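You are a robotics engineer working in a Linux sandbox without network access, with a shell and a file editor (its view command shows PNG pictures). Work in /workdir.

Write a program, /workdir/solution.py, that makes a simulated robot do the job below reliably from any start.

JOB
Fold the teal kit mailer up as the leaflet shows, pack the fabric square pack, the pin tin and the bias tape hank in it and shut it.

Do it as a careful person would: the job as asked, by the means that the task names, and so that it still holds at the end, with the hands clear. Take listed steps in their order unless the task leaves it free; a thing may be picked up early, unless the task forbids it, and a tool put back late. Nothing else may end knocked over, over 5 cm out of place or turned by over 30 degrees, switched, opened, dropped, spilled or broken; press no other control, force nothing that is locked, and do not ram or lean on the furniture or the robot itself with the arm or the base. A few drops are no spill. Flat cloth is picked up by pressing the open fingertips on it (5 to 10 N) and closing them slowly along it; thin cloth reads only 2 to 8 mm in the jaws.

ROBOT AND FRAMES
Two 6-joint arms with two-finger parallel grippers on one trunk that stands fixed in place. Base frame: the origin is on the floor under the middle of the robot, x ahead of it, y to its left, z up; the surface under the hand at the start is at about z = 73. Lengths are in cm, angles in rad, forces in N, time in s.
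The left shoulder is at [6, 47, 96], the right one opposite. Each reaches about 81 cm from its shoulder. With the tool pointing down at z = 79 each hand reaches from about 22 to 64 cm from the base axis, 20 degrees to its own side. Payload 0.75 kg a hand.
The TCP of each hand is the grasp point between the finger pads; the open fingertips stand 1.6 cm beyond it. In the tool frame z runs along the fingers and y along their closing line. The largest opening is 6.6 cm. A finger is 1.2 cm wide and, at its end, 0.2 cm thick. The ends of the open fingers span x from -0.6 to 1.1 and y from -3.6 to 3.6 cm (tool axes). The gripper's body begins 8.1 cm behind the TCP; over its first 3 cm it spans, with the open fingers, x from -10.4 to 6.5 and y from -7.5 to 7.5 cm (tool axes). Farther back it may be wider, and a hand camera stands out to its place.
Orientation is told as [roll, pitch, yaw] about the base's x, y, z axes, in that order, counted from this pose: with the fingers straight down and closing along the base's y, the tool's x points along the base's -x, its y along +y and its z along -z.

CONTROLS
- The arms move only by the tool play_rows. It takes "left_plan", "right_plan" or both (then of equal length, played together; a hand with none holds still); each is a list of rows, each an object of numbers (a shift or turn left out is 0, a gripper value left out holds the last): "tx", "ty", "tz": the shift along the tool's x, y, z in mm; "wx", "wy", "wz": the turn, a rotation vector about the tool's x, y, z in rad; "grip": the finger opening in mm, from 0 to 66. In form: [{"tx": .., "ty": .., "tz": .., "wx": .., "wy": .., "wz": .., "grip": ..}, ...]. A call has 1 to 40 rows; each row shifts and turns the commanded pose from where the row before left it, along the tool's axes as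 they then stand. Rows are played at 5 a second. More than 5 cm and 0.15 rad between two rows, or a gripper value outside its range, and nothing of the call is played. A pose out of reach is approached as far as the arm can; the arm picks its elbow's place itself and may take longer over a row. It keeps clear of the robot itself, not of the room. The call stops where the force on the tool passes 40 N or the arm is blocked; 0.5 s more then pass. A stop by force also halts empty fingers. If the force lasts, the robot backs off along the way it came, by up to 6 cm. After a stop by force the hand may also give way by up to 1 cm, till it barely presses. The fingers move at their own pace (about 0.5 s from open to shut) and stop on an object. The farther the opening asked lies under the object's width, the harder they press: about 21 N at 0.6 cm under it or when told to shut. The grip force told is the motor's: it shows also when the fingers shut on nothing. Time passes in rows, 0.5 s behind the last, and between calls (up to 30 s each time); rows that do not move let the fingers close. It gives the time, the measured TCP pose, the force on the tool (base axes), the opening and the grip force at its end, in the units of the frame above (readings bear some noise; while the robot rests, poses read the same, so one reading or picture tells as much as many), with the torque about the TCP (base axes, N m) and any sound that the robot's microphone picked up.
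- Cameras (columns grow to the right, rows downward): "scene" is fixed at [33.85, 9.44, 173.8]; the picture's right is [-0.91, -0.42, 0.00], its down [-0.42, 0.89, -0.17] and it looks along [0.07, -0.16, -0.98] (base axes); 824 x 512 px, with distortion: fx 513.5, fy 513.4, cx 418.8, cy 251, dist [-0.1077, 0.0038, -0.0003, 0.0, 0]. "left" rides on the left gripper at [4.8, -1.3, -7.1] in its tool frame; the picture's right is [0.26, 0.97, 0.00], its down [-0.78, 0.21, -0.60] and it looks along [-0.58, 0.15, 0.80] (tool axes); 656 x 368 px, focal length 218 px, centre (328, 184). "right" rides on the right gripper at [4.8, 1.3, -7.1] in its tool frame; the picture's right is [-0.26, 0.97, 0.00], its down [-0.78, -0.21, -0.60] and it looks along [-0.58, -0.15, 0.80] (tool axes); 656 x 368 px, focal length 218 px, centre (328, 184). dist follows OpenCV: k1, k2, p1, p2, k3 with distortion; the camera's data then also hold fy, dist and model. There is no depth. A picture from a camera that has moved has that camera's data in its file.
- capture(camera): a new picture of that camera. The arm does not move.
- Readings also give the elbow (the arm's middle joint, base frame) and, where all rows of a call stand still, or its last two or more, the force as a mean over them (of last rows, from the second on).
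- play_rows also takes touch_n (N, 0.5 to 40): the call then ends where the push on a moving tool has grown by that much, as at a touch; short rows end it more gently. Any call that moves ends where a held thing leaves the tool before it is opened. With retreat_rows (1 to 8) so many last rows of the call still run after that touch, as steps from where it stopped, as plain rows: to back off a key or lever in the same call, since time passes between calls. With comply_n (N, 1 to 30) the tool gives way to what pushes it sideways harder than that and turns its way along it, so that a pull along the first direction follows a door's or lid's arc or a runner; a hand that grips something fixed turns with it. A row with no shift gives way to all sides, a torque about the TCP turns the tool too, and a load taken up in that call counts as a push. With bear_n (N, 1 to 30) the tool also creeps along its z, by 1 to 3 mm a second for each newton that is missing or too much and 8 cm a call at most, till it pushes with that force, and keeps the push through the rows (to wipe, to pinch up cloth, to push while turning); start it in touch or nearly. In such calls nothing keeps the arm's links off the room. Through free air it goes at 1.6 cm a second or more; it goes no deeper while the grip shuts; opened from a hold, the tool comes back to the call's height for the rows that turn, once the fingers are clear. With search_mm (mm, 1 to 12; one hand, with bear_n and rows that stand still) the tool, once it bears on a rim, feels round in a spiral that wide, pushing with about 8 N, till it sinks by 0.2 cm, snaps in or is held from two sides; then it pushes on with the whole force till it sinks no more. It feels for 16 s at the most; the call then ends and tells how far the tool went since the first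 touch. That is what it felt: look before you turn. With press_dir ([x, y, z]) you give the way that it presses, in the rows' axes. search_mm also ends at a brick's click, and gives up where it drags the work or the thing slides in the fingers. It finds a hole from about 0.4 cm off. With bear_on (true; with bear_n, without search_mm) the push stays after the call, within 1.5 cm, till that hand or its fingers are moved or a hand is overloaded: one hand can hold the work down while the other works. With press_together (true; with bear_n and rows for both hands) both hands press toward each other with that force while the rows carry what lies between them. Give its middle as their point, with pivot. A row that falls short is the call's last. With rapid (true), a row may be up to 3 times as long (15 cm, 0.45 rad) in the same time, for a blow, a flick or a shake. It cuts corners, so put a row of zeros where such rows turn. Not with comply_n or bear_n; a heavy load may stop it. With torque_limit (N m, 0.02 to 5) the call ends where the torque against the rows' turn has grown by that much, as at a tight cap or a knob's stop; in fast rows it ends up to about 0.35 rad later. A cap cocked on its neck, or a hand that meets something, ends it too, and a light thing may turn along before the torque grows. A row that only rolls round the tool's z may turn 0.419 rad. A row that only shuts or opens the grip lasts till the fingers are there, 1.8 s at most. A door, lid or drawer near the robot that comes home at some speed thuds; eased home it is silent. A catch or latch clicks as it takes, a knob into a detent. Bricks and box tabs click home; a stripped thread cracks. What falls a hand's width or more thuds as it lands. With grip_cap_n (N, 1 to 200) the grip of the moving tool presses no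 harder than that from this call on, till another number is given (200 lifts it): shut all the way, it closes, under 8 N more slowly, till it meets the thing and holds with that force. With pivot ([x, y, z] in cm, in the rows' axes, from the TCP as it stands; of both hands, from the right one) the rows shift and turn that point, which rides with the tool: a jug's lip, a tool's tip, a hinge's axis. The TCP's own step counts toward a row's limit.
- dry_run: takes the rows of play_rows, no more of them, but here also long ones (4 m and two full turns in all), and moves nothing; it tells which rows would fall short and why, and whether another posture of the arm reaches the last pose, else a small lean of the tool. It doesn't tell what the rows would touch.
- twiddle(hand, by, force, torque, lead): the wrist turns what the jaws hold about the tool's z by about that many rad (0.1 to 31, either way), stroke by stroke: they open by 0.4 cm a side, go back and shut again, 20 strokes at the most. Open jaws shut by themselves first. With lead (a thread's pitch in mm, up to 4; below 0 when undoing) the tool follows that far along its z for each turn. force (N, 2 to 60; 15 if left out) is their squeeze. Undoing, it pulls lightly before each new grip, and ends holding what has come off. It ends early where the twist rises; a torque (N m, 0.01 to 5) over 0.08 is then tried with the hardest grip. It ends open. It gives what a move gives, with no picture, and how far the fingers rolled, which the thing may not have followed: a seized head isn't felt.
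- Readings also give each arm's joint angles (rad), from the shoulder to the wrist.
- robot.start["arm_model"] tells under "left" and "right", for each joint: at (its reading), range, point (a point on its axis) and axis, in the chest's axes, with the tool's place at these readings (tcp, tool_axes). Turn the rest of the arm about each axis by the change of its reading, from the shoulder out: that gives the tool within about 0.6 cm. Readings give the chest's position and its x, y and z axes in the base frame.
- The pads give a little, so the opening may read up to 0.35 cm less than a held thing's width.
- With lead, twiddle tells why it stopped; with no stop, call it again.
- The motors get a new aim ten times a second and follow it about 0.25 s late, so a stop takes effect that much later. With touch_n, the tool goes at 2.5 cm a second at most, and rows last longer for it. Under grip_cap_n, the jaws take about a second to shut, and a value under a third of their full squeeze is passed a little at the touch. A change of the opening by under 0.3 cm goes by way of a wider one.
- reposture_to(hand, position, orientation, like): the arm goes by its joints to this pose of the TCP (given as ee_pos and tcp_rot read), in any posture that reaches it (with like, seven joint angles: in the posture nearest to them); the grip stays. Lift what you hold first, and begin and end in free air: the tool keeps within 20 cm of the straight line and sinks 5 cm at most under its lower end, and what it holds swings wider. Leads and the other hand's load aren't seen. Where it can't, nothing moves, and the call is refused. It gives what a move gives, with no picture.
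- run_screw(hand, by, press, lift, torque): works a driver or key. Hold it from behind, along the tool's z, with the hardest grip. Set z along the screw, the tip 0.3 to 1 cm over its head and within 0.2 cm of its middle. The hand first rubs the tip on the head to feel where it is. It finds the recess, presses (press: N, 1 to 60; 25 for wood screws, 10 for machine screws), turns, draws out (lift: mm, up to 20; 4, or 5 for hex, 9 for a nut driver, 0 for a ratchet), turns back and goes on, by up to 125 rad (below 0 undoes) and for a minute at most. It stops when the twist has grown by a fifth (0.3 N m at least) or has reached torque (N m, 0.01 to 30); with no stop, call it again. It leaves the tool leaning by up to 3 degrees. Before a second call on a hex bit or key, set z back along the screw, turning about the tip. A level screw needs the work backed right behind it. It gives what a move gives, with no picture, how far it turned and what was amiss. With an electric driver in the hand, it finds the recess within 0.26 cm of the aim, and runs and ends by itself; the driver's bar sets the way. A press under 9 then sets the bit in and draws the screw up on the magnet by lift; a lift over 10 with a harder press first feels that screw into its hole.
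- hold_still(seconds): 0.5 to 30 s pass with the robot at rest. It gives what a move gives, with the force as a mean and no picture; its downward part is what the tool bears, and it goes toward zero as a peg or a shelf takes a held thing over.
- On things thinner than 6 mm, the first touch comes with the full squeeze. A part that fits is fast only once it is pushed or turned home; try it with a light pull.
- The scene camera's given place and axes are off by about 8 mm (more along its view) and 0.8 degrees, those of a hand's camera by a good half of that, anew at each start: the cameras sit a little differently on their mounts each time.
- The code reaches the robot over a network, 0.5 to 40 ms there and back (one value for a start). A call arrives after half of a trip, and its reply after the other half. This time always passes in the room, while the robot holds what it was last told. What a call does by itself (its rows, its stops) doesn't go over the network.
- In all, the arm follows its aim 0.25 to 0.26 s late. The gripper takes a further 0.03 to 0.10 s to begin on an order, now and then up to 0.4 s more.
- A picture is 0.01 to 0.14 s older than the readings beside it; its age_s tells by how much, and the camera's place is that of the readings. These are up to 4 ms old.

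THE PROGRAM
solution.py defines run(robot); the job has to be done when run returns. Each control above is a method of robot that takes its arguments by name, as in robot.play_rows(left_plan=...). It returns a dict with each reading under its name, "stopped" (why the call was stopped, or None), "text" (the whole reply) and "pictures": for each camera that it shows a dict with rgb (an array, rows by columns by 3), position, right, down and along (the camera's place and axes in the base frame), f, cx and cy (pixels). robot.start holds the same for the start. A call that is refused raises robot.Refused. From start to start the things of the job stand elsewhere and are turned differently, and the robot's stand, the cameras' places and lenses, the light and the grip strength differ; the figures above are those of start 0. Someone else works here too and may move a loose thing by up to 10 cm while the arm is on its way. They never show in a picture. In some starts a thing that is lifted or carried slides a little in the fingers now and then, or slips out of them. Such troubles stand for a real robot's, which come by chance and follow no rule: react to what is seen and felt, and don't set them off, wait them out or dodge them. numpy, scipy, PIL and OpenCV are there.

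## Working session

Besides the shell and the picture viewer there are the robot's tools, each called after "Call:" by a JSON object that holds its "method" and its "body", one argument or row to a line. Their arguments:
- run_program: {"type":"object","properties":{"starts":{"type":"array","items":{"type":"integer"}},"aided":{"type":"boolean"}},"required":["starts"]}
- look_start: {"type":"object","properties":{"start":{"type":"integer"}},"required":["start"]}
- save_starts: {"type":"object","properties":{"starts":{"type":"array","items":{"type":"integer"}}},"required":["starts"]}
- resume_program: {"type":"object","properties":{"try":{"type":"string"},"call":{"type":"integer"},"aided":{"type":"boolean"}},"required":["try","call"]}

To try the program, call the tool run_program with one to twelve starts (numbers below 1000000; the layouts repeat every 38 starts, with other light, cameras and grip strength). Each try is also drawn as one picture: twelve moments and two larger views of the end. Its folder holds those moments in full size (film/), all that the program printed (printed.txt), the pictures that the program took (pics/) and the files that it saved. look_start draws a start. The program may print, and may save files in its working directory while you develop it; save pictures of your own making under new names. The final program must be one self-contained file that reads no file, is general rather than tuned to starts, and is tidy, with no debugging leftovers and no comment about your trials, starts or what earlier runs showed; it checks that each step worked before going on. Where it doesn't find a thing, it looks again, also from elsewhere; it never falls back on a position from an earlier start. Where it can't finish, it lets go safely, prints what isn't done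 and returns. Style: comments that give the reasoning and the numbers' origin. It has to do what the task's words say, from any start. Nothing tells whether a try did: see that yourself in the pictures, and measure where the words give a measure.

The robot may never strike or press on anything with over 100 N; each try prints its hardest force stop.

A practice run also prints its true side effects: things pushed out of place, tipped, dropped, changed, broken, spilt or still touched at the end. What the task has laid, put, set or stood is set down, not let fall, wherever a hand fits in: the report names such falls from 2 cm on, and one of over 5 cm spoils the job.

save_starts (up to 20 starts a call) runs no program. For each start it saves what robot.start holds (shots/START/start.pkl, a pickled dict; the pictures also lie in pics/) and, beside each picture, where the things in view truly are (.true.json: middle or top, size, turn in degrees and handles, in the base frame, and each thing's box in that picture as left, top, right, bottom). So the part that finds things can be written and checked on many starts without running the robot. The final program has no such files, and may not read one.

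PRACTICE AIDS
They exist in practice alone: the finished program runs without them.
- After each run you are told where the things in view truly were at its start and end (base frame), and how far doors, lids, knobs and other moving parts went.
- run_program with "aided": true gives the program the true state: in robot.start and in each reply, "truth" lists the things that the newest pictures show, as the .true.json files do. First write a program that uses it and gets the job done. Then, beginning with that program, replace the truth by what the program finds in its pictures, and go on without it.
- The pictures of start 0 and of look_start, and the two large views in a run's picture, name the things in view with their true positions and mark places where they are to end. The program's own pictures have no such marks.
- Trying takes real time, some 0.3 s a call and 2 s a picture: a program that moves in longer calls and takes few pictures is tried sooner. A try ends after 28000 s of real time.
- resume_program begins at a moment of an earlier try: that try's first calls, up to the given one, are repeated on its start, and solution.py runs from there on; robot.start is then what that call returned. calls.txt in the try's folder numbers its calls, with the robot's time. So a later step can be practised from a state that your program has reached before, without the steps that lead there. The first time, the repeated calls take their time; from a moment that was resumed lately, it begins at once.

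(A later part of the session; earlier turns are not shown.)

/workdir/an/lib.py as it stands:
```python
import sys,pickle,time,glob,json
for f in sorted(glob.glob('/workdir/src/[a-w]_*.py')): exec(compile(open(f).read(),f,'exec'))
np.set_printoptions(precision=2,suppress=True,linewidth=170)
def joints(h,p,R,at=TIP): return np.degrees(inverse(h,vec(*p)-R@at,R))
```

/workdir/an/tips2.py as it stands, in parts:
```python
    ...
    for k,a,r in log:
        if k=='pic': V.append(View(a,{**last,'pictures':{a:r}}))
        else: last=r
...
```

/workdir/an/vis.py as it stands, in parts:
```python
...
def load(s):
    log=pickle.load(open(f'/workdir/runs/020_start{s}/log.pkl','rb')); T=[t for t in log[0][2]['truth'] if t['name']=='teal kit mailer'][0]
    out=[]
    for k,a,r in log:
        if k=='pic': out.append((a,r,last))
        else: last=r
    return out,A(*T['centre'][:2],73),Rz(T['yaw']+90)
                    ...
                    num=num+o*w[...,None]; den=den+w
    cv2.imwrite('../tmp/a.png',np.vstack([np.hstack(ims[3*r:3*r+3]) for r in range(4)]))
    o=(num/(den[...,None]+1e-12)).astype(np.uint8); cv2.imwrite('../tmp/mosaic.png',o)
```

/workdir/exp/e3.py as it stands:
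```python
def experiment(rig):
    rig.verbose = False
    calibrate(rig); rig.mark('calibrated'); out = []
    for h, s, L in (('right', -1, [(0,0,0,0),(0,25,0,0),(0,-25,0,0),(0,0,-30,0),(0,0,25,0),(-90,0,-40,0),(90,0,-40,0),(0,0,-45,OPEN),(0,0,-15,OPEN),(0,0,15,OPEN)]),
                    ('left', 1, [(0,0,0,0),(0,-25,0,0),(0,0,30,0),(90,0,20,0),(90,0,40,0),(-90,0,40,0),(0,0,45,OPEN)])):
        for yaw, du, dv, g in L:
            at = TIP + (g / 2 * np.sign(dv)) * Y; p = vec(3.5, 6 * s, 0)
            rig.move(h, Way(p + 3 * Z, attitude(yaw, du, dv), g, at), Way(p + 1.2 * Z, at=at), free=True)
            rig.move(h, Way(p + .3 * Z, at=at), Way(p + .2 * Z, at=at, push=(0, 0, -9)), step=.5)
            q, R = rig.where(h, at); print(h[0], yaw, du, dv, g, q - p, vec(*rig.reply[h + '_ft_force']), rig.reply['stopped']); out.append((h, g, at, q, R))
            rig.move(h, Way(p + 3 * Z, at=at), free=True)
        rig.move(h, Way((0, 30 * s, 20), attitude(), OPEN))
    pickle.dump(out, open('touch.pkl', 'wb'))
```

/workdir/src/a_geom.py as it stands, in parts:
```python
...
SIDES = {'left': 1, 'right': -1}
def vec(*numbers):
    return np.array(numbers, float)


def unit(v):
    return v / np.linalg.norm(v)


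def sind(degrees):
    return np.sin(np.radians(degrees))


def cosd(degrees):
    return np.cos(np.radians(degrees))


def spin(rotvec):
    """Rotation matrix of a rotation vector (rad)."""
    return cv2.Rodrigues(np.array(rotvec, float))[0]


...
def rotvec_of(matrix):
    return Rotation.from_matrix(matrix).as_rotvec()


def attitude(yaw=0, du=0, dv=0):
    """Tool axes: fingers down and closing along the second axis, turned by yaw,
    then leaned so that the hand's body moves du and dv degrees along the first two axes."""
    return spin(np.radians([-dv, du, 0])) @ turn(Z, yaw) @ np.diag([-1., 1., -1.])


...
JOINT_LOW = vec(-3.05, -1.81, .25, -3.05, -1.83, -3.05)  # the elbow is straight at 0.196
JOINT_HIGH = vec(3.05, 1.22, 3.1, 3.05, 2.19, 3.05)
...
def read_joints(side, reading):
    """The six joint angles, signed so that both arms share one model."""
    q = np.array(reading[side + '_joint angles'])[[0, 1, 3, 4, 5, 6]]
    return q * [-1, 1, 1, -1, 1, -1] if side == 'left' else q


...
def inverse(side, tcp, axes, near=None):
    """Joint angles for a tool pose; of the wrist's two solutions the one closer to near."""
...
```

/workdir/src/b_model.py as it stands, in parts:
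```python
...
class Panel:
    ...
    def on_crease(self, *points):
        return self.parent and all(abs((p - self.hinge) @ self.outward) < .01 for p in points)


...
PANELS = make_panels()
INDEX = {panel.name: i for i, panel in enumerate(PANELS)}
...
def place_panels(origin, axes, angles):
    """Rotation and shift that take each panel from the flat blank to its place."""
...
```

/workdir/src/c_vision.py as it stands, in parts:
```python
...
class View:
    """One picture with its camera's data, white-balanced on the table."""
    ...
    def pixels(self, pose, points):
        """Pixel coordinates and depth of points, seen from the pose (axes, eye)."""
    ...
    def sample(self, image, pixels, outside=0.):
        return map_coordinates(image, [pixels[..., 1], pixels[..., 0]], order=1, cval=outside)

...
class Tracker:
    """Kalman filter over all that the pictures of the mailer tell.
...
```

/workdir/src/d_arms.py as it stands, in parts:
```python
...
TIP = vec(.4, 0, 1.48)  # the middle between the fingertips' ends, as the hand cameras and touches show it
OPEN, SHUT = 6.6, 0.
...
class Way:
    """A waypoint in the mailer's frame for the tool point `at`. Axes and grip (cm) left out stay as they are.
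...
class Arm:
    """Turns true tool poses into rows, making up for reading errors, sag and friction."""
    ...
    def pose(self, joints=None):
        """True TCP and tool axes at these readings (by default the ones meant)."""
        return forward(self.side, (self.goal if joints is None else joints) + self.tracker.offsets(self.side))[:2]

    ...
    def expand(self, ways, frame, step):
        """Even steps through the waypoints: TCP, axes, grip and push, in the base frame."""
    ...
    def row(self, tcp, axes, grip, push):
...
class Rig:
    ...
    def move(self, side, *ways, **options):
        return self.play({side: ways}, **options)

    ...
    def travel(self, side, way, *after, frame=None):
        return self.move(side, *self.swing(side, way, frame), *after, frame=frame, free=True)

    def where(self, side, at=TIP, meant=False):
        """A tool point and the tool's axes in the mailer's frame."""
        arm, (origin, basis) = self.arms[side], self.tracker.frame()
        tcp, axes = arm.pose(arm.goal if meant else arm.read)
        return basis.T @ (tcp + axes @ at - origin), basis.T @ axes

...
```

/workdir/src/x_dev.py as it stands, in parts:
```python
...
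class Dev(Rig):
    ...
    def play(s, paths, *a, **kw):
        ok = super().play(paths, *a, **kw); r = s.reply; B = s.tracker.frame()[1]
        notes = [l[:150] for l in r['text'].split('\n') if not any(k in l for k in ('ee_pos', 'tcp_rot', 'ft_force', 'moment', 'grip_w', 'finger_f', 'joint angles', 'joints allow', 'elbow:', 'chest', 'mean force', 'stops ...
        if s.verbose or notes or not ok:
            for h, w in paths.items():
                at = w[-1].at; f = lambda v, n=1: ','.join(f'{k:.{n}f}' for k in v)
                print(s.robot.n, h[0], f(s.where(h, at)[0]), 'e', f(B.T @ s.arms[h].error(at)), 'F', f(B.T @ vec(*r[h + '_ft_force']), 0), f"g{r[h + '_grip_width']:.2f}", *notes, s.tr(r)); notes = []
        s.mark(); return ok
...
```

```bash
cd /workdir/an; cat > carve.py <<'E'
from lib import *
D=pickle.load(open('../runs/024_start16/carve.pkl','rb')); c=.25
G=np.stack(np.meshgrid(np.arange(-14,10,c),np.arange(-10,10,c),np.arange(-24,3,c),indexing='ij'),-1).astype(np.float32); occ=np.ones(G.shape[:3],bool); ims=[]
for data,cam,(p,R) in D:
    v=View('scene',{'pictures':{'scene':data}}); px=v.pixels(cam,p+G[occ]@R.T)[0]
    free=((v.red>.62)|(v.teal>.2)).astype(np.float32); free=cv2.erode(free,np.ones((2,2)))
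    occ[occ]=v.sample(free,px)<.9
    # tool-aligned crop
    q=v.pixels(cam,p+R@vec(0,0,-8))[0]; ims.append(cv2.resize(cv2.getRectSubPix(np.clip(data['rgb'][...,::-1]*1.0,0,255).astype(np.uint8),(220,220),tuple(map(float,q))),None,fx=1.25,fy=1.25))
np.save('occ.npy',occ)
def pr(ax,lo):
    m=occ.sum(ax).astype(np.float32); im=cv2.cvtColor((255-np.where(m>0,90+165*m/m.max(),0)).astype(np.uint8),cv2.COLOR_GRAY2BGR); im=cv2.resize(im,None,fx=5,fy=5,interpolation=cv2.INTER_NEAREST)
    for k in range(-24,12,2):
        a=int((k-lo[0])*20); b=int((k-lo[1])*20)
        cv2.line(im,(0,a),(999,a),(255,150,0) if k else (0,0,255),1); cv2.putText(im,str(k),(0,a),0,.4,(0,0,255)); cv2.line(im,(b,0),(b,999),(255,150,0) if k else (0,0,255),1); cv2.putText(im,str(k),(b,10),0,.4,(0,0,255))
    return cv2.copyMakeBorder(im,0,480-im.shape[0],0,550-im.shape[1],cv2.BORDER_CONSTANT)
cv2.imwrite('../tmp/a.png',np.vstack([np.hstack([pr(1,(-14,-24)),pr(0,(-10,-24)),pr(2,(-14,-10))]),np.hstack(ims[:6]),np.hstack(ims[6:])]))
E
python carve.py
```

```text
(no output)
```

View /workdir/tmp/a.png

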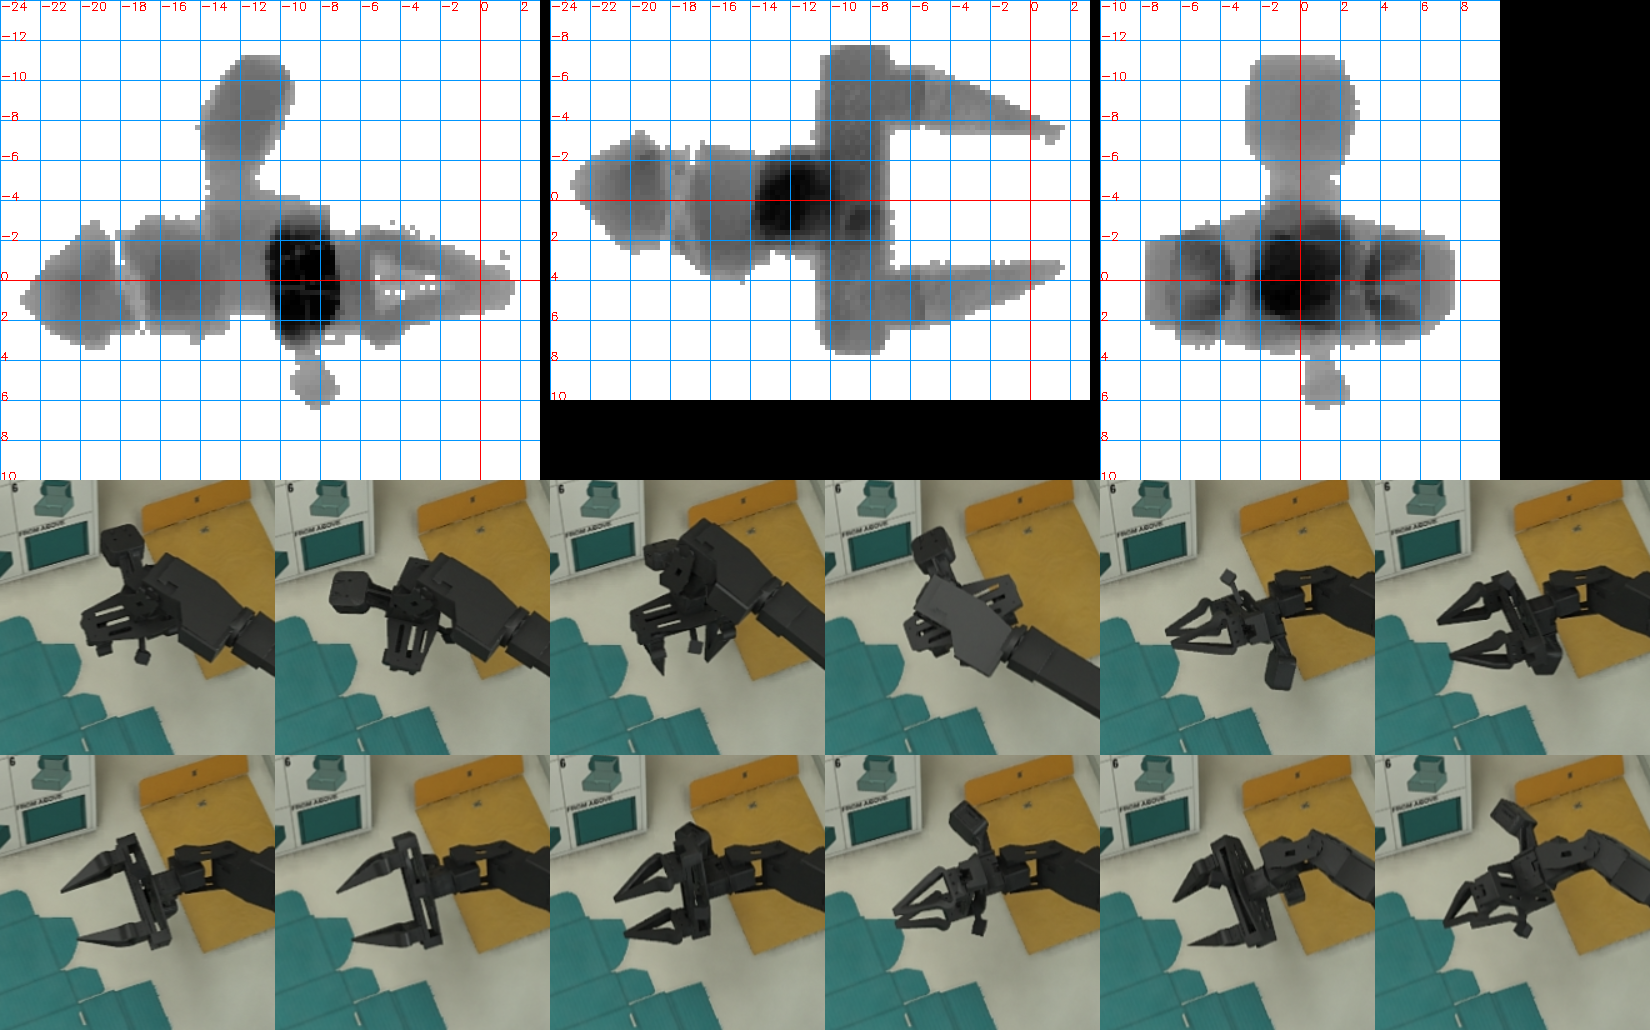

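```bash
cd /workdir/an; for g in osmesa egl; do MUJOCO_GL=$g timeout 20 python -c "
import mujoco
m=mujoco.MjModel.from_xml_string('<mujoco><worldbody><geom size=\"1\"/></worldbody></mujoco>'); r=mujoco.Renderer(m); d=mujoco.MjData(m); r.update_scene(d); print('$g ok',r.render().shape)" 2>&1 | tail -1; done
cat > twin.py <<'E'
"""rough physics twin: floating compliant hands + creased card. Units: m inside, cm outside."""
from lib import *
import mujoco, itertools
from scipy.spatial import ConvexHull
def boxv(x,y,z): return np.array(list(itertools.product(x,y,z)),float)
def finger(s): return np.array([(x,s*y,z) for z,xs,t in ((1.48,(-.1,.9),.18),(-5,(-2.4,3.),2.8),(-7.3,(-2.2,2.6),2.9)) for x in xs for y in (0,t)])
def hand_parts(s): return {'rail':boxv((-2.7,3.1),(-7.5,7.5),(-10.5,-7.3)),'cam':boxv((3,6.3),(-s*.2,-s*2.3),(-9.4,-7.1)),'mount':boxv((-11,-6),(-2.6,2.6),(-14,-9.6)),'stalk':boxv((-6,-2),(-1.7,1.7),(-13.7,-11)),'motor':boxv((-3,3),(-3,3),(-23,-10.5))}
def fmt(v): return ' '.join(f'{k:.5f}' for k in np.ravel(v))
PAR=dict(k=.9,mu_pad=1.,mu_table=.5,mu_card=.35,rho=.05)
def solid(p):
    c=p.corners.copy(); kids=[q for q in PANELS if q.parent==p.name]
    for i,v in enumerate(p.corners):
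        if p.on_crease(v): c[i]+=p.outward*.05
        for q in kids:
            if abs((v-q.hinge)@q.outward)<.01: c[i]-=q.outward*.05
    return np.vstack([c+Z*.14,c-Z*.14])
def build(pose):
    A_=[];G={}
    def mesh(n,v,extra): A_.append(f'<mesh name="{n}" vertex="{fmt(v/100)}"/>'); G[n]=v; return f'<geom name="{n}" type="mesh" mesh="{n}" {extra}/>'
    def body(p,org):
        n=p.name; o=p.hinge if p.parent else vec(0,0,0); area=ConvexHull(p.corners[:,:2]).volume
        s=f'<body name="{n}" pos="{fmt((o-org)/100)}">' if p.parent else f'<body name="{n}" pos="{fmt(vec(pose[0],pose[1],73)/100)}" euler="0 0 {pose[2]}"><freejoint/>'
        if p.parent:
            on=[c@p.axis for c in p.corners if p.on_crease(c)]; k=PAR['k']*(max(on)-min(on))/100
            s+=f'<joint name="{n}" axis="{fmt(p.axis)}" range="0 180" stiffness="{k}" damping="{k*.03}" armature="{2e-5}" solreflimit=".004 1" solimplimit=".99 .999 .001"/>'
        s+=mesh(n,solid(p)-o,f'mass="{area*PAR["rho"]/1000+.001}" friction="{PAR["mu_card"]}"')
        return s+''.join(body(q,o) for q in PANELS if q.parent==n)+'</body>'
    W=body(PANELS[0],vec(0,0,0))
    for h,s in SIDES.items():
        W+=f'<body name="{h}" pos="0 {s} 2" gravcomp="1"><freejoint name="{h}"/><inertial pos="0 0 0" mass="1" diaginertia=".01 .01 .01"/>'
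        for n,v in hand_parts(s).items(): W+=mesh(h+':'+n,v,'friction=".5" priority="2"')
        for f in (1,-1): W+=f'<body gravcomp="1"><inertial pos="0 0 0" mass=".1" diaginertia="1e-4 1e-4 1e-4"/><joint name="{h}{f}" type="slide" axis="0 {f} 0" range="0 .034" damping="100"/>'+mesh(f'{h}:finger{f}',finger(f),f'friction="{PAR["mu_pad"]}" priority="2"')+'</body>'
        W+='</body>'
    ex=''.join(f'<exclude body1="{h} outer" body2="{h} inner"/>' for h in SIDES)
    xml=f'''<mujoco><option timestep=".001" cone="elliptic" impratio="10" integrator="implicitfast" noslip_iterations="2"/><default><geom solref=".003 1" solimp=".98 .999 .0005"/></default><asset>{''.join(A_)}</asset><worldbody>
    <geom name="table" type="plane" size="2 2 .1" pos="0 0 .7301" friction="{PAR['mu_table']}" priority="1"/>{mesh('plate',boxv((0,18),(-60,60),(79,83)),'').replace('type="mesh" mesh="plate"','type="box" size=".09 .6 .02" pos=".09 0 .81"')}{W}</worldbody><contact>{ex}</contact>
    <equality>{''.join(f'<joint joint1="{h}1" joint2="{h}-1" solref=".003 1" solimp=".99 .999 .001"/>' for h in SIDES)}</equality></mujoco>'''
    return mujoco.MjModel.from_xml_string(xml),G
def abbr(n): return ''.join(w[0] for w in n.split()).upper()
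class FakeRobot:
    def __init__(s,rig): s.rig=rig
    def hold_still(s,seconds): s.rig.creep(seconds); return s.rig.reply
class Twin(Rig):
    verbose=True
    def __init__(s,pose,angles={}):
        s.m,s.G=build(pose); s.d=mujoco.MjData(s.m); s.tracker=Tracker(); s.robot=FakeRobot(s); s.shots=[]; s.n=0; s.last={}; s.worst={}; s.latched=set()
        s.J=[s.m.joint(p.name).qposadr[0] for p in PANELS[1:]]; s.reply={'text':'','stopped':None}
        for h,k in SIDES.items():
            q=inverse(h,vec(30,35*k,96),attitude()); s.reply[h+'_joint angles']=np.insert(q*([-1,1,1,-1,1,-1] if k>0 else 1),2,0)
        s.arms={h:Arm(h,s.reply,s.tracker) for h in SIDES}; s.tgt={h:(*a.pose(),OPEN,np.zeros(3)) for h,a in s.arms.items()}
        for h,a in s.arms.items():
            p,R=a.pose(); s.d.joint(h).qpos[:]=[*p/100,*Rotation.from_matrix(R).as_quat(scalar_first=True)]
            for f in (1,-1): s.d.joint(f'{h}{f}').qpos[0]=.033
        for n,a in angles.items(): s.m.qpos_spring[s.J[INDEX[n]-1]]=s.d.qpos[s.J[INDEX[n]-1]]=np.radians(a)
        s.touch=set(); s.step(s.tgt,.3); s.look('scene')
    def creep(s,sec):
        s.step(s.tgt,.5); q=s.d.qpos[s.J]; el=q-s.m.qpos_spring[s.J]; s.m.qpos_spring[s.J]+=np.where(el>.3,el*.16*(1-np.exp(-sec/6)),0)
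    def latch(s,side):
        s.latched.add(side)
        for n in ('outer','top','inner'):
            j=s.m.joint(f'{side} {n}'); j.range[:]=np.radians([89.5,90.5])
    def step(s,new,T):
        n=int(T/.002); old=s.tgt; m,d=s.m,s.d; tw={h:rotvec_of(old[h][1].T@new[h][1]) for h in SIDES}
        for i in range(1,n+1):
            a=i/n
            for h in SIDES:
                b=d.body(h); R=b.xmat.reshape(3,3); j=d.joint(h); p=old[h][0]+a*(new[h][0]-old[h][0]); Rt=old[h][1]@spin(a*tw[h]); E=Rt@R.T
                push=old[h][3]+a*(new[h][3]-old[h][3]); F=1000*(p/100-j.qpos[:3])-70*j.qvel[:3]+push
                b.xfrc_applied[:]=[*F,*(20*vec(E[2,1]-E[1,2],E[0,2]-E[2,0],E[1,0]-E[0,1])-1.2*R@j.qvel[3:]+np.cross(R@TIP/100,push))]
                for f in (1,-1): k=d.joint(f'{h}{f}'); k.qfrc_applied[0]=np.clip(7000*(new[h][2]/200-k.qpos[0]-.003*(new[h][2]<.01)),-21,21)*(.35 if abs(k.qvel[0])>.07 else 1)
            mujoco.mj_step(m,d,2)
            if i%5==0:
                q=d.qpos[s.J]; sp=m.qpos_spring[s.J]; m.qpos_spring[s.J]=np.minimum(np.maximum(sp,.6*q-.175),q+.5)
        for c in d.contact:
            n1,n2=sorted((m.geom(c.geom1).name,m.geom(c.geom2).name),key=lambda x:':' not in x)
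            if ':' in n1 and not(n1[:5]==n2[:5] and ':' in n2): s.touch.add(f"{n1[0]}.{n1.split(':')[1].replace('finger','f').rstrip('-1')}>{abbr(n2) if n2 in INDEX else n2}")
            elif 'plate' in (n1,n2): s.touch.add('CARD>plate')
        s.tgt=new
    def play(s,paths,step=3.,free=False,frame=None,**o):
        frame=frame or s.tracker.frame(); st={h:s.arms[h].expand(w,frame,step) for h,w in paths.items()}; s.touch=set(); W={}
        for k in range(max(map(len,st.values()))):
            new=dict(s.tgt)
            for h,t in st.items():
                new[h]=t[min(k,len(t)-1)]; a=s.arms[h]; a.row(*new[h]); q=a.goal; p,R=new[h][:2]
                pts=np.vstack([*hand_parts(SIDES[h]).values(),[TIP]])@R.T+p; pl=np.hypot(np.maximum(pts[:,0]-18,0),np.maximum(pts[:,2]-83,0)).min()
                w=W.setdefault(h,[9,99,99]); mg=np.minimum(q-JOINT_LOW,JOINT_HIGH-q)
                if mg.min()<w[0]: w[0]=mg.min(); s.worst[h]=mg.argmin()
                w[1]=min(w[1],np.degrees(q[4])); w[2]=min(w[2],pl)
            s.step(new,.15)
        s.step(s.tgt,.15); s.n+=1; note=''
        for h,a in s.arms.items():
            b=s.d.body(h); a.read=inverse(h,b.xpos*100,b.xmat.reshape(3,3),a.goal); s.reply[h+'_grip_width']=s.d.joint(h+'1').qpos[0]*200; s.reply[h+'_ft_force']=-b.xfrc_applied[:3]
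        for h,w in W.items():
            if w[0]<.03: note+=f' {h[0]}:LIMIT j{s.worst[h]} {np.degrees(w[0]):.0f}'
            if w[1]<12: note+=f' {h[0]}:PITCH {w[1]:.0f}'
            if w[2]<2.5: note+=f' {h[0]}:PLATE {w[2]:.1f}'
        if s.verbose or note:
            f=lambda v,n=1:','.join(f'{k:.{n}f}' for k in v)
            print(s.n,*[f"{h[0]} {f(s.where(h,w[-1].at)[0])} F {f(s.tracker.frame()[1].T@s.reply[h+'_ft_force'],0)}" for h,w in paths.items()],s.tr(),*sorted(s.touch),note)
        return True
    def truth(s):
        b=s.d.body('base'); return np.r_[b.xpos*100,Rotation.from_matrix(b.xmat.reshape(3,3)).as_euler('xyz',degrees=True)],np.degrees(s.d.qpos[s.J])
    def tr(s):
        b,a=s.truth(); o=''
        for p,x in zip(PANELS[1:],a):
            if abs(x-s.last.get(p.name,0))>2.5: o+=f'{abbr(p.name)}={x:.0f} '; s.last[p.name]=x
        if np.abs((b-s.last.get(0,0))*[1,1,1,.15,.15,.15]).max()>.2: o+=f'|{b[0]:.1f} {b[1]:.1f} {b[2]-73:.1f} y{b[5]:.0f} t{np.hypot(b[3],b[4]):.0f}| '; s.last[0]=b
        return o
    def look(s,cam=None,*a,**k):
        b,a=s.truth(); b[2:5]=73,0,0; s.tracker.state[Tracker.POSE]=b; s.tracker.state[Tracker.CREASES+1:]=a; return 100,1.
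    def mark(s,name=''):
        if name: print('==',name)
    def cheat(s): s.look()
    def snap(s,views=((-35,25),(-100,15)),sc=9):
        ims=[]; c=s.truth()[0][:3]+vec(0,0,7)
        for az,el in views:
            e=vec(cosd(az)*cosd(el),sind(az)*cosd(el),sind(el)); r=unit(np.cross(Z,e)); up=np.cross(e,r); H,Wd=300,400; im=np.full((H,Wd,3),235,np.uint8); zb=np.full((H,Wd),-1e9); yy,xx=np.indices((H,Wd))
            for n,v in s.G.items():
                if n=='plate': continue
                b=s.d.body(s.m.geom(n).bodyid[0]); P=v@b.xmat.reshape(3,3).T+b.xpos*100-c; Q=np.stack([Wd/2+P@r*sc,H/2-P@up*sc,P@e*sc],1); hull=ConvexHull(Q)
                col=vec(170,170,40) if n in INDEX else vec(90,90,200) if n[0]=='r' else vec(200,120,90)
                for t,eq in zip(hull.simplices,hull.equations):
                    if eq[2]<.01: continue
                    mk=np.zeros((H,Wd),np.uint8); cv2.fillConvexPoly(mk,Q[t,:2].round().astype(np.int32),1); i=np.nonzero(mk); z=np.clip(-(eq[0]*xx[i]+eq[1]*yy[i]+eq[3])/eq[2],Q[t,2].min(),Q[t,2].max()); ok=z>zb[i]; i=(i[0][ok],i[1][ok]); zb[i]=z[ok]; im[i]=col*(.6+.4*(eq[:3]@vec(.45,-.7,.55)))
            cv2.putText(im,str(s.n),(3,14),0,.5,(0,0,0)); ims.append(im)
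        s.shots+=ims
    def save(s,cols=4):
        L=s.shots+[s.shots[0]*0]*(-len(s.shots)%cols); cv2.imwrite('/workdir/tmp/a.png',np.vstack([np.hstack(L[i:i+cols]) for i in range(0,len(L),cols)]))
E
cat > ../exp/e5.py <<'E'
def press(rig, h, p, axes, f=12):
    rig.travel(h, Way((*p, 9), axes, SHUT), Way((*p, 1.2)))
    rig.move(h, Way((*p, .3)), Way((*p, .3), push=(0, 0, -f)), step=.5)
def arc(rig, name, flat, angles, others={}):
    T = rig.tracker; out = []
    for a in angles:
        A = T.state[T.CREASES:].copy(); A[INDEX[name]] = a
        for n, x in others.items(): A[INDEX[n]] = x
        Rs, ts = place_panels(np.zeros(3), np.eye(3), A); out.append((Rs[INDEX[name]] @ vec(*flat) + ts[INDEX[name]], Rs[INDEX[name]]))
    return out
def experiment(rig):
    press(rig, 'left', (0, 4), attitude(0, 0, 45), 14)
    # back ear: friction lift with the shut fingers
    R = attitude(0, 0, -48); u = 9.2
    rig.travel('right', Way((u, -15, 6), R, SHUT), Way((u, -14.9, 1)))
    rig.move('right', Way((u, -14.8, .1), push=(0, 0, -2)), step=.5)
    rig.move('right', Way((u, -14.3, .1), push=(-1.5, 5, -2)), step=.3)
    for a in (8, 16, 25, 35, 45):
        p, Q = arc(rig, 'right back ear', (u, -14.25, .1), [a])[0]
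        rig.move('right', Way(p, push=Q @ vec(-1.5, 5, .5)), step=.5)
    rig.look('right')
    rig.move('right', Way((u, -16, 4.5)), step=1); rig.look('right')
E
cat > tw.py <<'E'
from twin import *
import sys
exec(open(f'../exp/{sys.argv[1]}.py').read())
t0=time.time(); rig=Twin(eval(sys.argv[2]) if len(sys.argv)>2 else (33,-14,0),eval(sys.argv[3]) if len(sys.argv)>3 else {})
try: experiment(rig)
finally: rig.snap(); rig.save(); print('%.0f s'%(time.time()-t0))
E
python tw.py e5
```

```text
AttributeError: 'NoneType' object has no attribute 'glGetError'
AttributeError: 'NoneType' object has no attribute 'eglQueryString'
1 l -0.0,4.0,1.3 F 0,-0,-0 |33.0 -14.0 -0.0 y0 t0|  
2 l 0.0,4.0,0.4 F 0,0,15  l.f>B 
3 r 9.2,-14.9,1.1 F 0,0,-0  l.f>B 
4 r 9.2,-14.8,0.1 F 0,-0,2  l.f>B r.f>table 
5 r 9.1,-14.2,0.1 F 1,-4,2  l.f>B r.f>RBE r.f>table 
6 r 9.1,-14.2,0.9 F 1,-5,1 RBE=8  l.f>B r.f>RBE 
7 r 9.1,-14.0,1.6 F 1,-4,1 RBE=16  l.f>B r.f>RBE 
8 r 9.1,-13.7,2.3 F 1,-4,2 RBE=25  l.f>B r.f>RBE 
9 r 9.1,-13.2,3.1 F 1,-3,2 RBE=35  l.f>B r.f>RBE 
10 r 9.1,-12.7,3.7 F 1,-3,2 RBE=45  l.f>B r.f>RBE 
11 r 9.2,-16.0,4.5 F 0,-0,0 RBE=16  l.f>B 
9 s
```

```bash
cd /workdir; ls; ls src exp an runs | head -100; wc -l src/*.py an/*.py exp/*.py; cat build.py
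```

```text
an
build.py
dev
exp
pics
runs
shots
solution.py
src
start0
tmp
an:
cal.pkl
cal.py
carve.py
fr.py
fr2.py
fr3.py
half.json
kin.py
lay.py
lib.py
occ.npy
stiff.py
stiff2.py
t1.py
tips.py
tips2.py
tw.py
twin.py
vis.py

exp:
e2.py
e3.py
e4.py
e5.py

runs:
003_start0
004_start0
005_start0
006_start0
007_start16
008_start16
009_start16
010_start16
011_start16
012_start16
013_start16
014_start16
015_start16
016_start16
017_start16
018_start16
019_start16
020_start12
020_start16
020_start18
021_start16
022_start16
023_start16
023_start18
024_start16

src:
a_geom.py
b_model.py
c_vision.py
d_arms.py
w_tmp.py
x_dev.py
  108 src/a_geom.py
  101 src/b_model.py
  244 src/c_vision.py
  151 src/d_arms.py
   12 src/w_tmp.py
   62 src/x_dev.py
   37 an/cal.py
   17 an/carve.py
   24 an/fr.py
   25 an/fr2.py
   34 an/fr3.py
   49 an/kin.py
   26 an/lay.py
    4 an/lib.py
   35 an/stiff.py
   29 an/stiff2.py
   36 an/t1.py
   23 an/tips.py
   22 an/tips2.py
    6 an/tw.py
  128 an/twin.py
   73 an/vis.py
   19 exp/e2.py
   13 exp/e3.py
    7 exp/e4.py
   22 exp/e5.py
 1307 total
"""build.py exp [run call]: solution.py = library + dev hooks + experiment"""
import sys,glob,pickle
src=''.join(open(f).read() for f in sorted(glob.glob('/workdir/src/[a-w]_*.py')))
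cp=''
if len(sys.argv)>2:
    cp=pickle.load(open(glob.glob(f'/workdir/runs/{sys.argv[2]}*')[0]+'/marks.pkl','rb'))[int(sys.argv[3])]
src+=f'CHECKPOINT = {cp!r}\n'+open('/workdir/src/x_dev.py').read()+open(f'/workdir/exp/{sys.argv[1]}.py').read()
compile(src,'s','exec'); open('/workdir/solution.py','w').write(src)
```

```bash
cd /workdir; cat src/a_geom.py src/b_model.py
```

```text
import cv2
import numpy as np
from scipy.ndimage import map_coordinates
from scipy.spatial.transform import Rotation

# ---------------------------------------------------------------- geometry

X, Y, Z = np.eye(3)
SIDES = {'left': 1, 'right': -1}


def vec(*numbers):
    return np.array(numbers, float)


def unit(v):
    return v / np.linalg.norm(v)


def sind(degrees):
    return np.sin(np.radians(degrees))


def cosd(degrees):
    return np.cos(np.radians(degrees))


def spin(rotvec):
    """Rotation matrix of a rotation vector (rad)."""
    return cv2.Rodrigues(np.array(rotvec, float))[0]


def turn(axis, degrees):
    return spin(np.radians(degrees) * axis)


def rotvec_of(matrix):
    return Rotation.from_matrix(matrix).as_rotvec()


def attitude(yaw=0, du=0, dv=0):
    """Tool axes: fingers down and closing along the second axis, turned by yaw,
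    then leaned so that the hand's body moves du and dv degrees along the first two axes."""
    return spin(np.radians([-dv, du, 0])) @ turn(Z, yaw) @ np.diag([-1., 1., -1.])


# ---------------------------------------------------------------- arm kinematics

# Link sizes as robot.start['arm_model'] gives them (cm). The model's third joint is a dummy.
UPPER_ARM, FOREARM, HAND = vec(5.955, 0, 30), 30., 20.
JOINT_LOW = vec(-3.05, -1.81, .25, -3.05, -1.83, -3.05)  # the elbow is straight at 0.196
JOINT_HIGH = vec(3.05, 1.22, 3.1, 3.05, 2.19, 3.05)
LINK_TO_TOOL = np.array([[0, 0, 1.], [0, 1, 0], [-1, 0, 0]])


def shoulder(side):
    return vec(6, 47 * SIDES[side], 96)


def read_joints(side, reading):
    """The six joint angles, signed so that both arms share one model."""
    q = np.array(reading[side + '_joint angles'])[[0, 1, 3, 4, 5, 6]]
    return q * [-1, 1, 1, -1, 1, -1] if side == 'left' else q


def forward(side, q):
    """TCP, tool axes, and a point on and the direction of each joint's axis."""
    base = spin(q[0] * Z)
    upper = base @ spin(q[1] * Y)
    fore = upper @ spin((q[2] - np.pi / 2) * Y)
    rolled = fore @ spin(q[3] * X)
    hand = rolled @ spin(q[4] * Y)
    top = shoulder(side)
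    elbow = top + upper @ UPPER_ARM
    wrist = elbow + FOREARM * fore[:, 0]
    points = np.array([top, top, elbow, wrist, wrist, wrist])
    axes = np.array([Z, base[:, 1], base[:, 1], fore[:, 0], rolled[:, 1], hand[:, 0]])
    return wrist + HAND * hand[:, 0], hand @ spin(q[5] * X) @ LINK_TO_TOOL, points, axes


def inverse(side, tcp, axes, near=None):
    """Joint angles for a tool pose; of the wrist's two solutions the one closer to near."""
    wrist = tcp - HAND * axes[:, 2] - shoulder(side)
    upper = np.linalg.norm(UPPER_ARM)
    span = min(np.linalg.norm(wrist), upper + FOREARM - 1e-3)
    azimuth = np.arctan2(wrist[1], wrist[0])
    slope = np.arctan2(wrist[2], np.hypot(*wrist[:2]))
    upper_slope = slope + np.arccos((upper ** 2 + span ** 2 - FOREARM ** 2) / (2 * upper * span))
    fore_slope = slope - np.arccos((FOREARM ** 2 + span ** 2 - upper ** 2) / (2 * FOREARM * span))
    fore = spin(azimuth * Z) @ spin(-fore_slope * Y)
    along = fore.T @ axes[:, 2]
    pitch, roll = np.arccos(np.clip(along[0], -1, 1)), np.arctan2(along[1], -along[2])
    across = (fore @ spin(roll * X) @ spin(pitch * Y)).T @ axes[:, 1]
    lift = np.arctan2(UPPER_ARM[2], UPPER_ARM[0]) - upper_slope
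    q = vec(azimuth, lift, np.pi / 2 - fore_slope - lift, roll, pitch, np.arctan2(across[2], across[1]))
    if near is None:
        return q
    flipped = q * [1, 1, 1, 1, -1, 1] + [0, 0, 0, np.pi, 0, np.pi]
    return min((near + (k - near + np.pi) % (2 * np.pi) - np.pi for k in (q, flipped)),
               key=lambda k: np.abs(k - near).sum())


def joint_margin(side, tcp, axes):
    """How far (rad) the tightest joint is from its limit at this pose; below 0 is out of reach."""
    q = inverse(side, tcp, axes)
    return min((q - JOINT_LOW).min(), (JOINT_HIGH - q).min())


# ---------------------------------------------------------------- the mailer's shape

# Mailer frame: origin on the table under the middle of the base, u toward the lid, v to the left.
# The outlines (cm) were measured on the flat blank. The creases lie in the card's middle plane.
TABLE_Z, CARD = 73., .3


class Panel:
    def __init__(self, name, parent, hinge, outward, outline):
        self.name, self.parent = name, parent
        self.hinge, self.outward = vec(*hinge, CARD / 2), vec(*outward, 0)
        self.axis = np.cross(self.outward, Z)  # a positive angle folds the panel up
        corners = np.array([(u, v, CARD / 2) for u, v in outline])
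        if np.cross(corners[1] - corners[0], corners[2] - corners[1])[2] < 0:
            corners = corners[::-1]
        self.corners = corners
        self.edges = np.roll(corners, -1, 0) - corners
        self.normals = np.array([unit(np.cross(edge, Z)) for edge in self.edges])

    def on_crease(self, *points):
        return self.parent and all(abs((p - self.hinge) @ self.outward) < .01 for p in points)


def make_panels():
    def both(half):
        return half + [(u, -v) for u, v in reversed(half)]

    panels = [Panel('base', None, (0, 0), (1, 0), both([(-5.65, 9.3), (5.65, 9.3)])),
              Panel('front', 'base', (-5.65, 0), (-1, 0), both([(-11.85, 9), (-5.65, 9)])),
              Panel('back', 'base', (5.65, 0), (1, 0), both([(5.65, 9), (12, 9)])),
              Panel('lid', 'back', (12, 0), (1, 0), both([(12, 8.2), (23.05, 8.2)])),
              Panel('tuck', 'lid', (23.05, 0), (1, 0),
                    both([(23.05, 7.75), (26.55, 7.75), (27.65, 7.45), (28.45, 6.65), (28.75, 5.55)]))]
    for side, s in SIDES.items():
        for name, parent, crease, outline in (
                ('front ear', 'front', 9, [(-11.65, 9), (-11.52, 11.65), (-10.17, 14.13),
                                           (-6.35, 14.13), (-6, 13.8), (-6, 9)]),
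                ('back ear', 'back', 9, [(11.75, 9), (11.6, 11.7), (10.2, 14.13),
                                         (6.35, 14.13), (6, 13.8), (6, 9)]),
                ('outer', 'base', 9.3, [(-5.77, 9.3), (-5.77, 15.65), (5.77, 15.65), (5.77, 9.3)]),
                ('top', side + ' outer', 15.65, [(-5.35, 15.65), (-5.33, 16.4), (5.33, 16.4), (5.35, 15.65)]),
                ('inner', side + ' top', 16.4, [(-5.33, 16.4), (-5.02, 22.37), (5.02, 22.37), (5.33, 16.4)]),
                ('wing', 'lid', 8.2, [(12.25, 8.2), (12.7, 9.6), (13.4, 10.7), (14.4, 11.7), (15.6, 12.65),
                                      (17, 13.57), (20.5, 13.57), (22.38, 8.2)])):
            panels.append(Panel(f'{side} {name}', parent, (0, s * crease), (0, s), [(u, s * v) for u, v in outline]))
    return panels


PANELS = make_panels()
INDEX = {panel.name: i for i, panel in enumerate(PANELS)}


def lineage(i):
    """The panel's number and those of all panels between it and the base."""
    return [i] + lineage(INDEX[PANELS[i].parent]) if i else []


CARRIED_BY = np.array([[j in lineage(i) for j in range(len(PANELS))] for i in range(len(PANELS))])


def edge_samples(step=.4):
    """Points on all cut edges and creases: panel, place, outward normal, and whether it is a cut."""
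    samples = []
    for i, panel in enumerate(PANELS):
        children = [p for p in PANELS if p.parent == panel.name]
        for start, edge, normal in zip(panel.corners, panel.edges, panel.normals):
            if any(child.on_crease(start, start + edge) for child in children):
                continue
            count = max(1, int(np.linalg.norm(edge) / step))
            for point in start + np.outer((np.arange(count) + .5) / count, edge):
                in_notch = point[0] < -11 and abs(point[1]) < 1.3
                on_tab = abs(point[1]) > 22.3 and 1.8 < abs(point[0]) < 4.1
                if panel.on_crease(start, start + edge):
                    samples += [(i, point, normal, False), (i, point, -normal, False)]
                elif not in_notch and not on_tab:
                    samples.append((i, point, normal, True))
    return [np.array(column) for column in zip(*samples)]


def place_panels(origin, axes, angles):
    """Rotation and shift that take each panel from the flat blank to its place."""
    rotations, shifts = [axes], [origin]
    for panel, angle in zip(PANELS[1:], angles[1:]):
        parent = INDEX[panel.parent]
        rotation = rotations[parent] @ turn(panel.axis, angle)
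        rotations.append(rotation)
        shifts.append(shifts[parent] + (rotations[parent] - rotation) @ panel.hinge)
    return np.array(rotations), np.array(shifts)


def cast_rays(placed, eye, points, grow=0.):
    """For each panel and point: where the ray from the eye meets the panel (1 = at the point), or inf."""
    hits = []
    for panel, rotation, shift in zip(PANELS, *placed):
        start, ways = (eye - shift) @ rotation, (points - eye) @ rotation
        t = (CARD / 2 - start[2]) / (ways[:, 2] + 1e-12)
        beyond = (start + t[:, None] * ways) @ panel.normals.T - (panel.corners * panel.normals).sum(1)
        hits.append(np.where((t > 0) & (beyond.max(1) < grow), t, np.inf))
    return np.array(hits)
```

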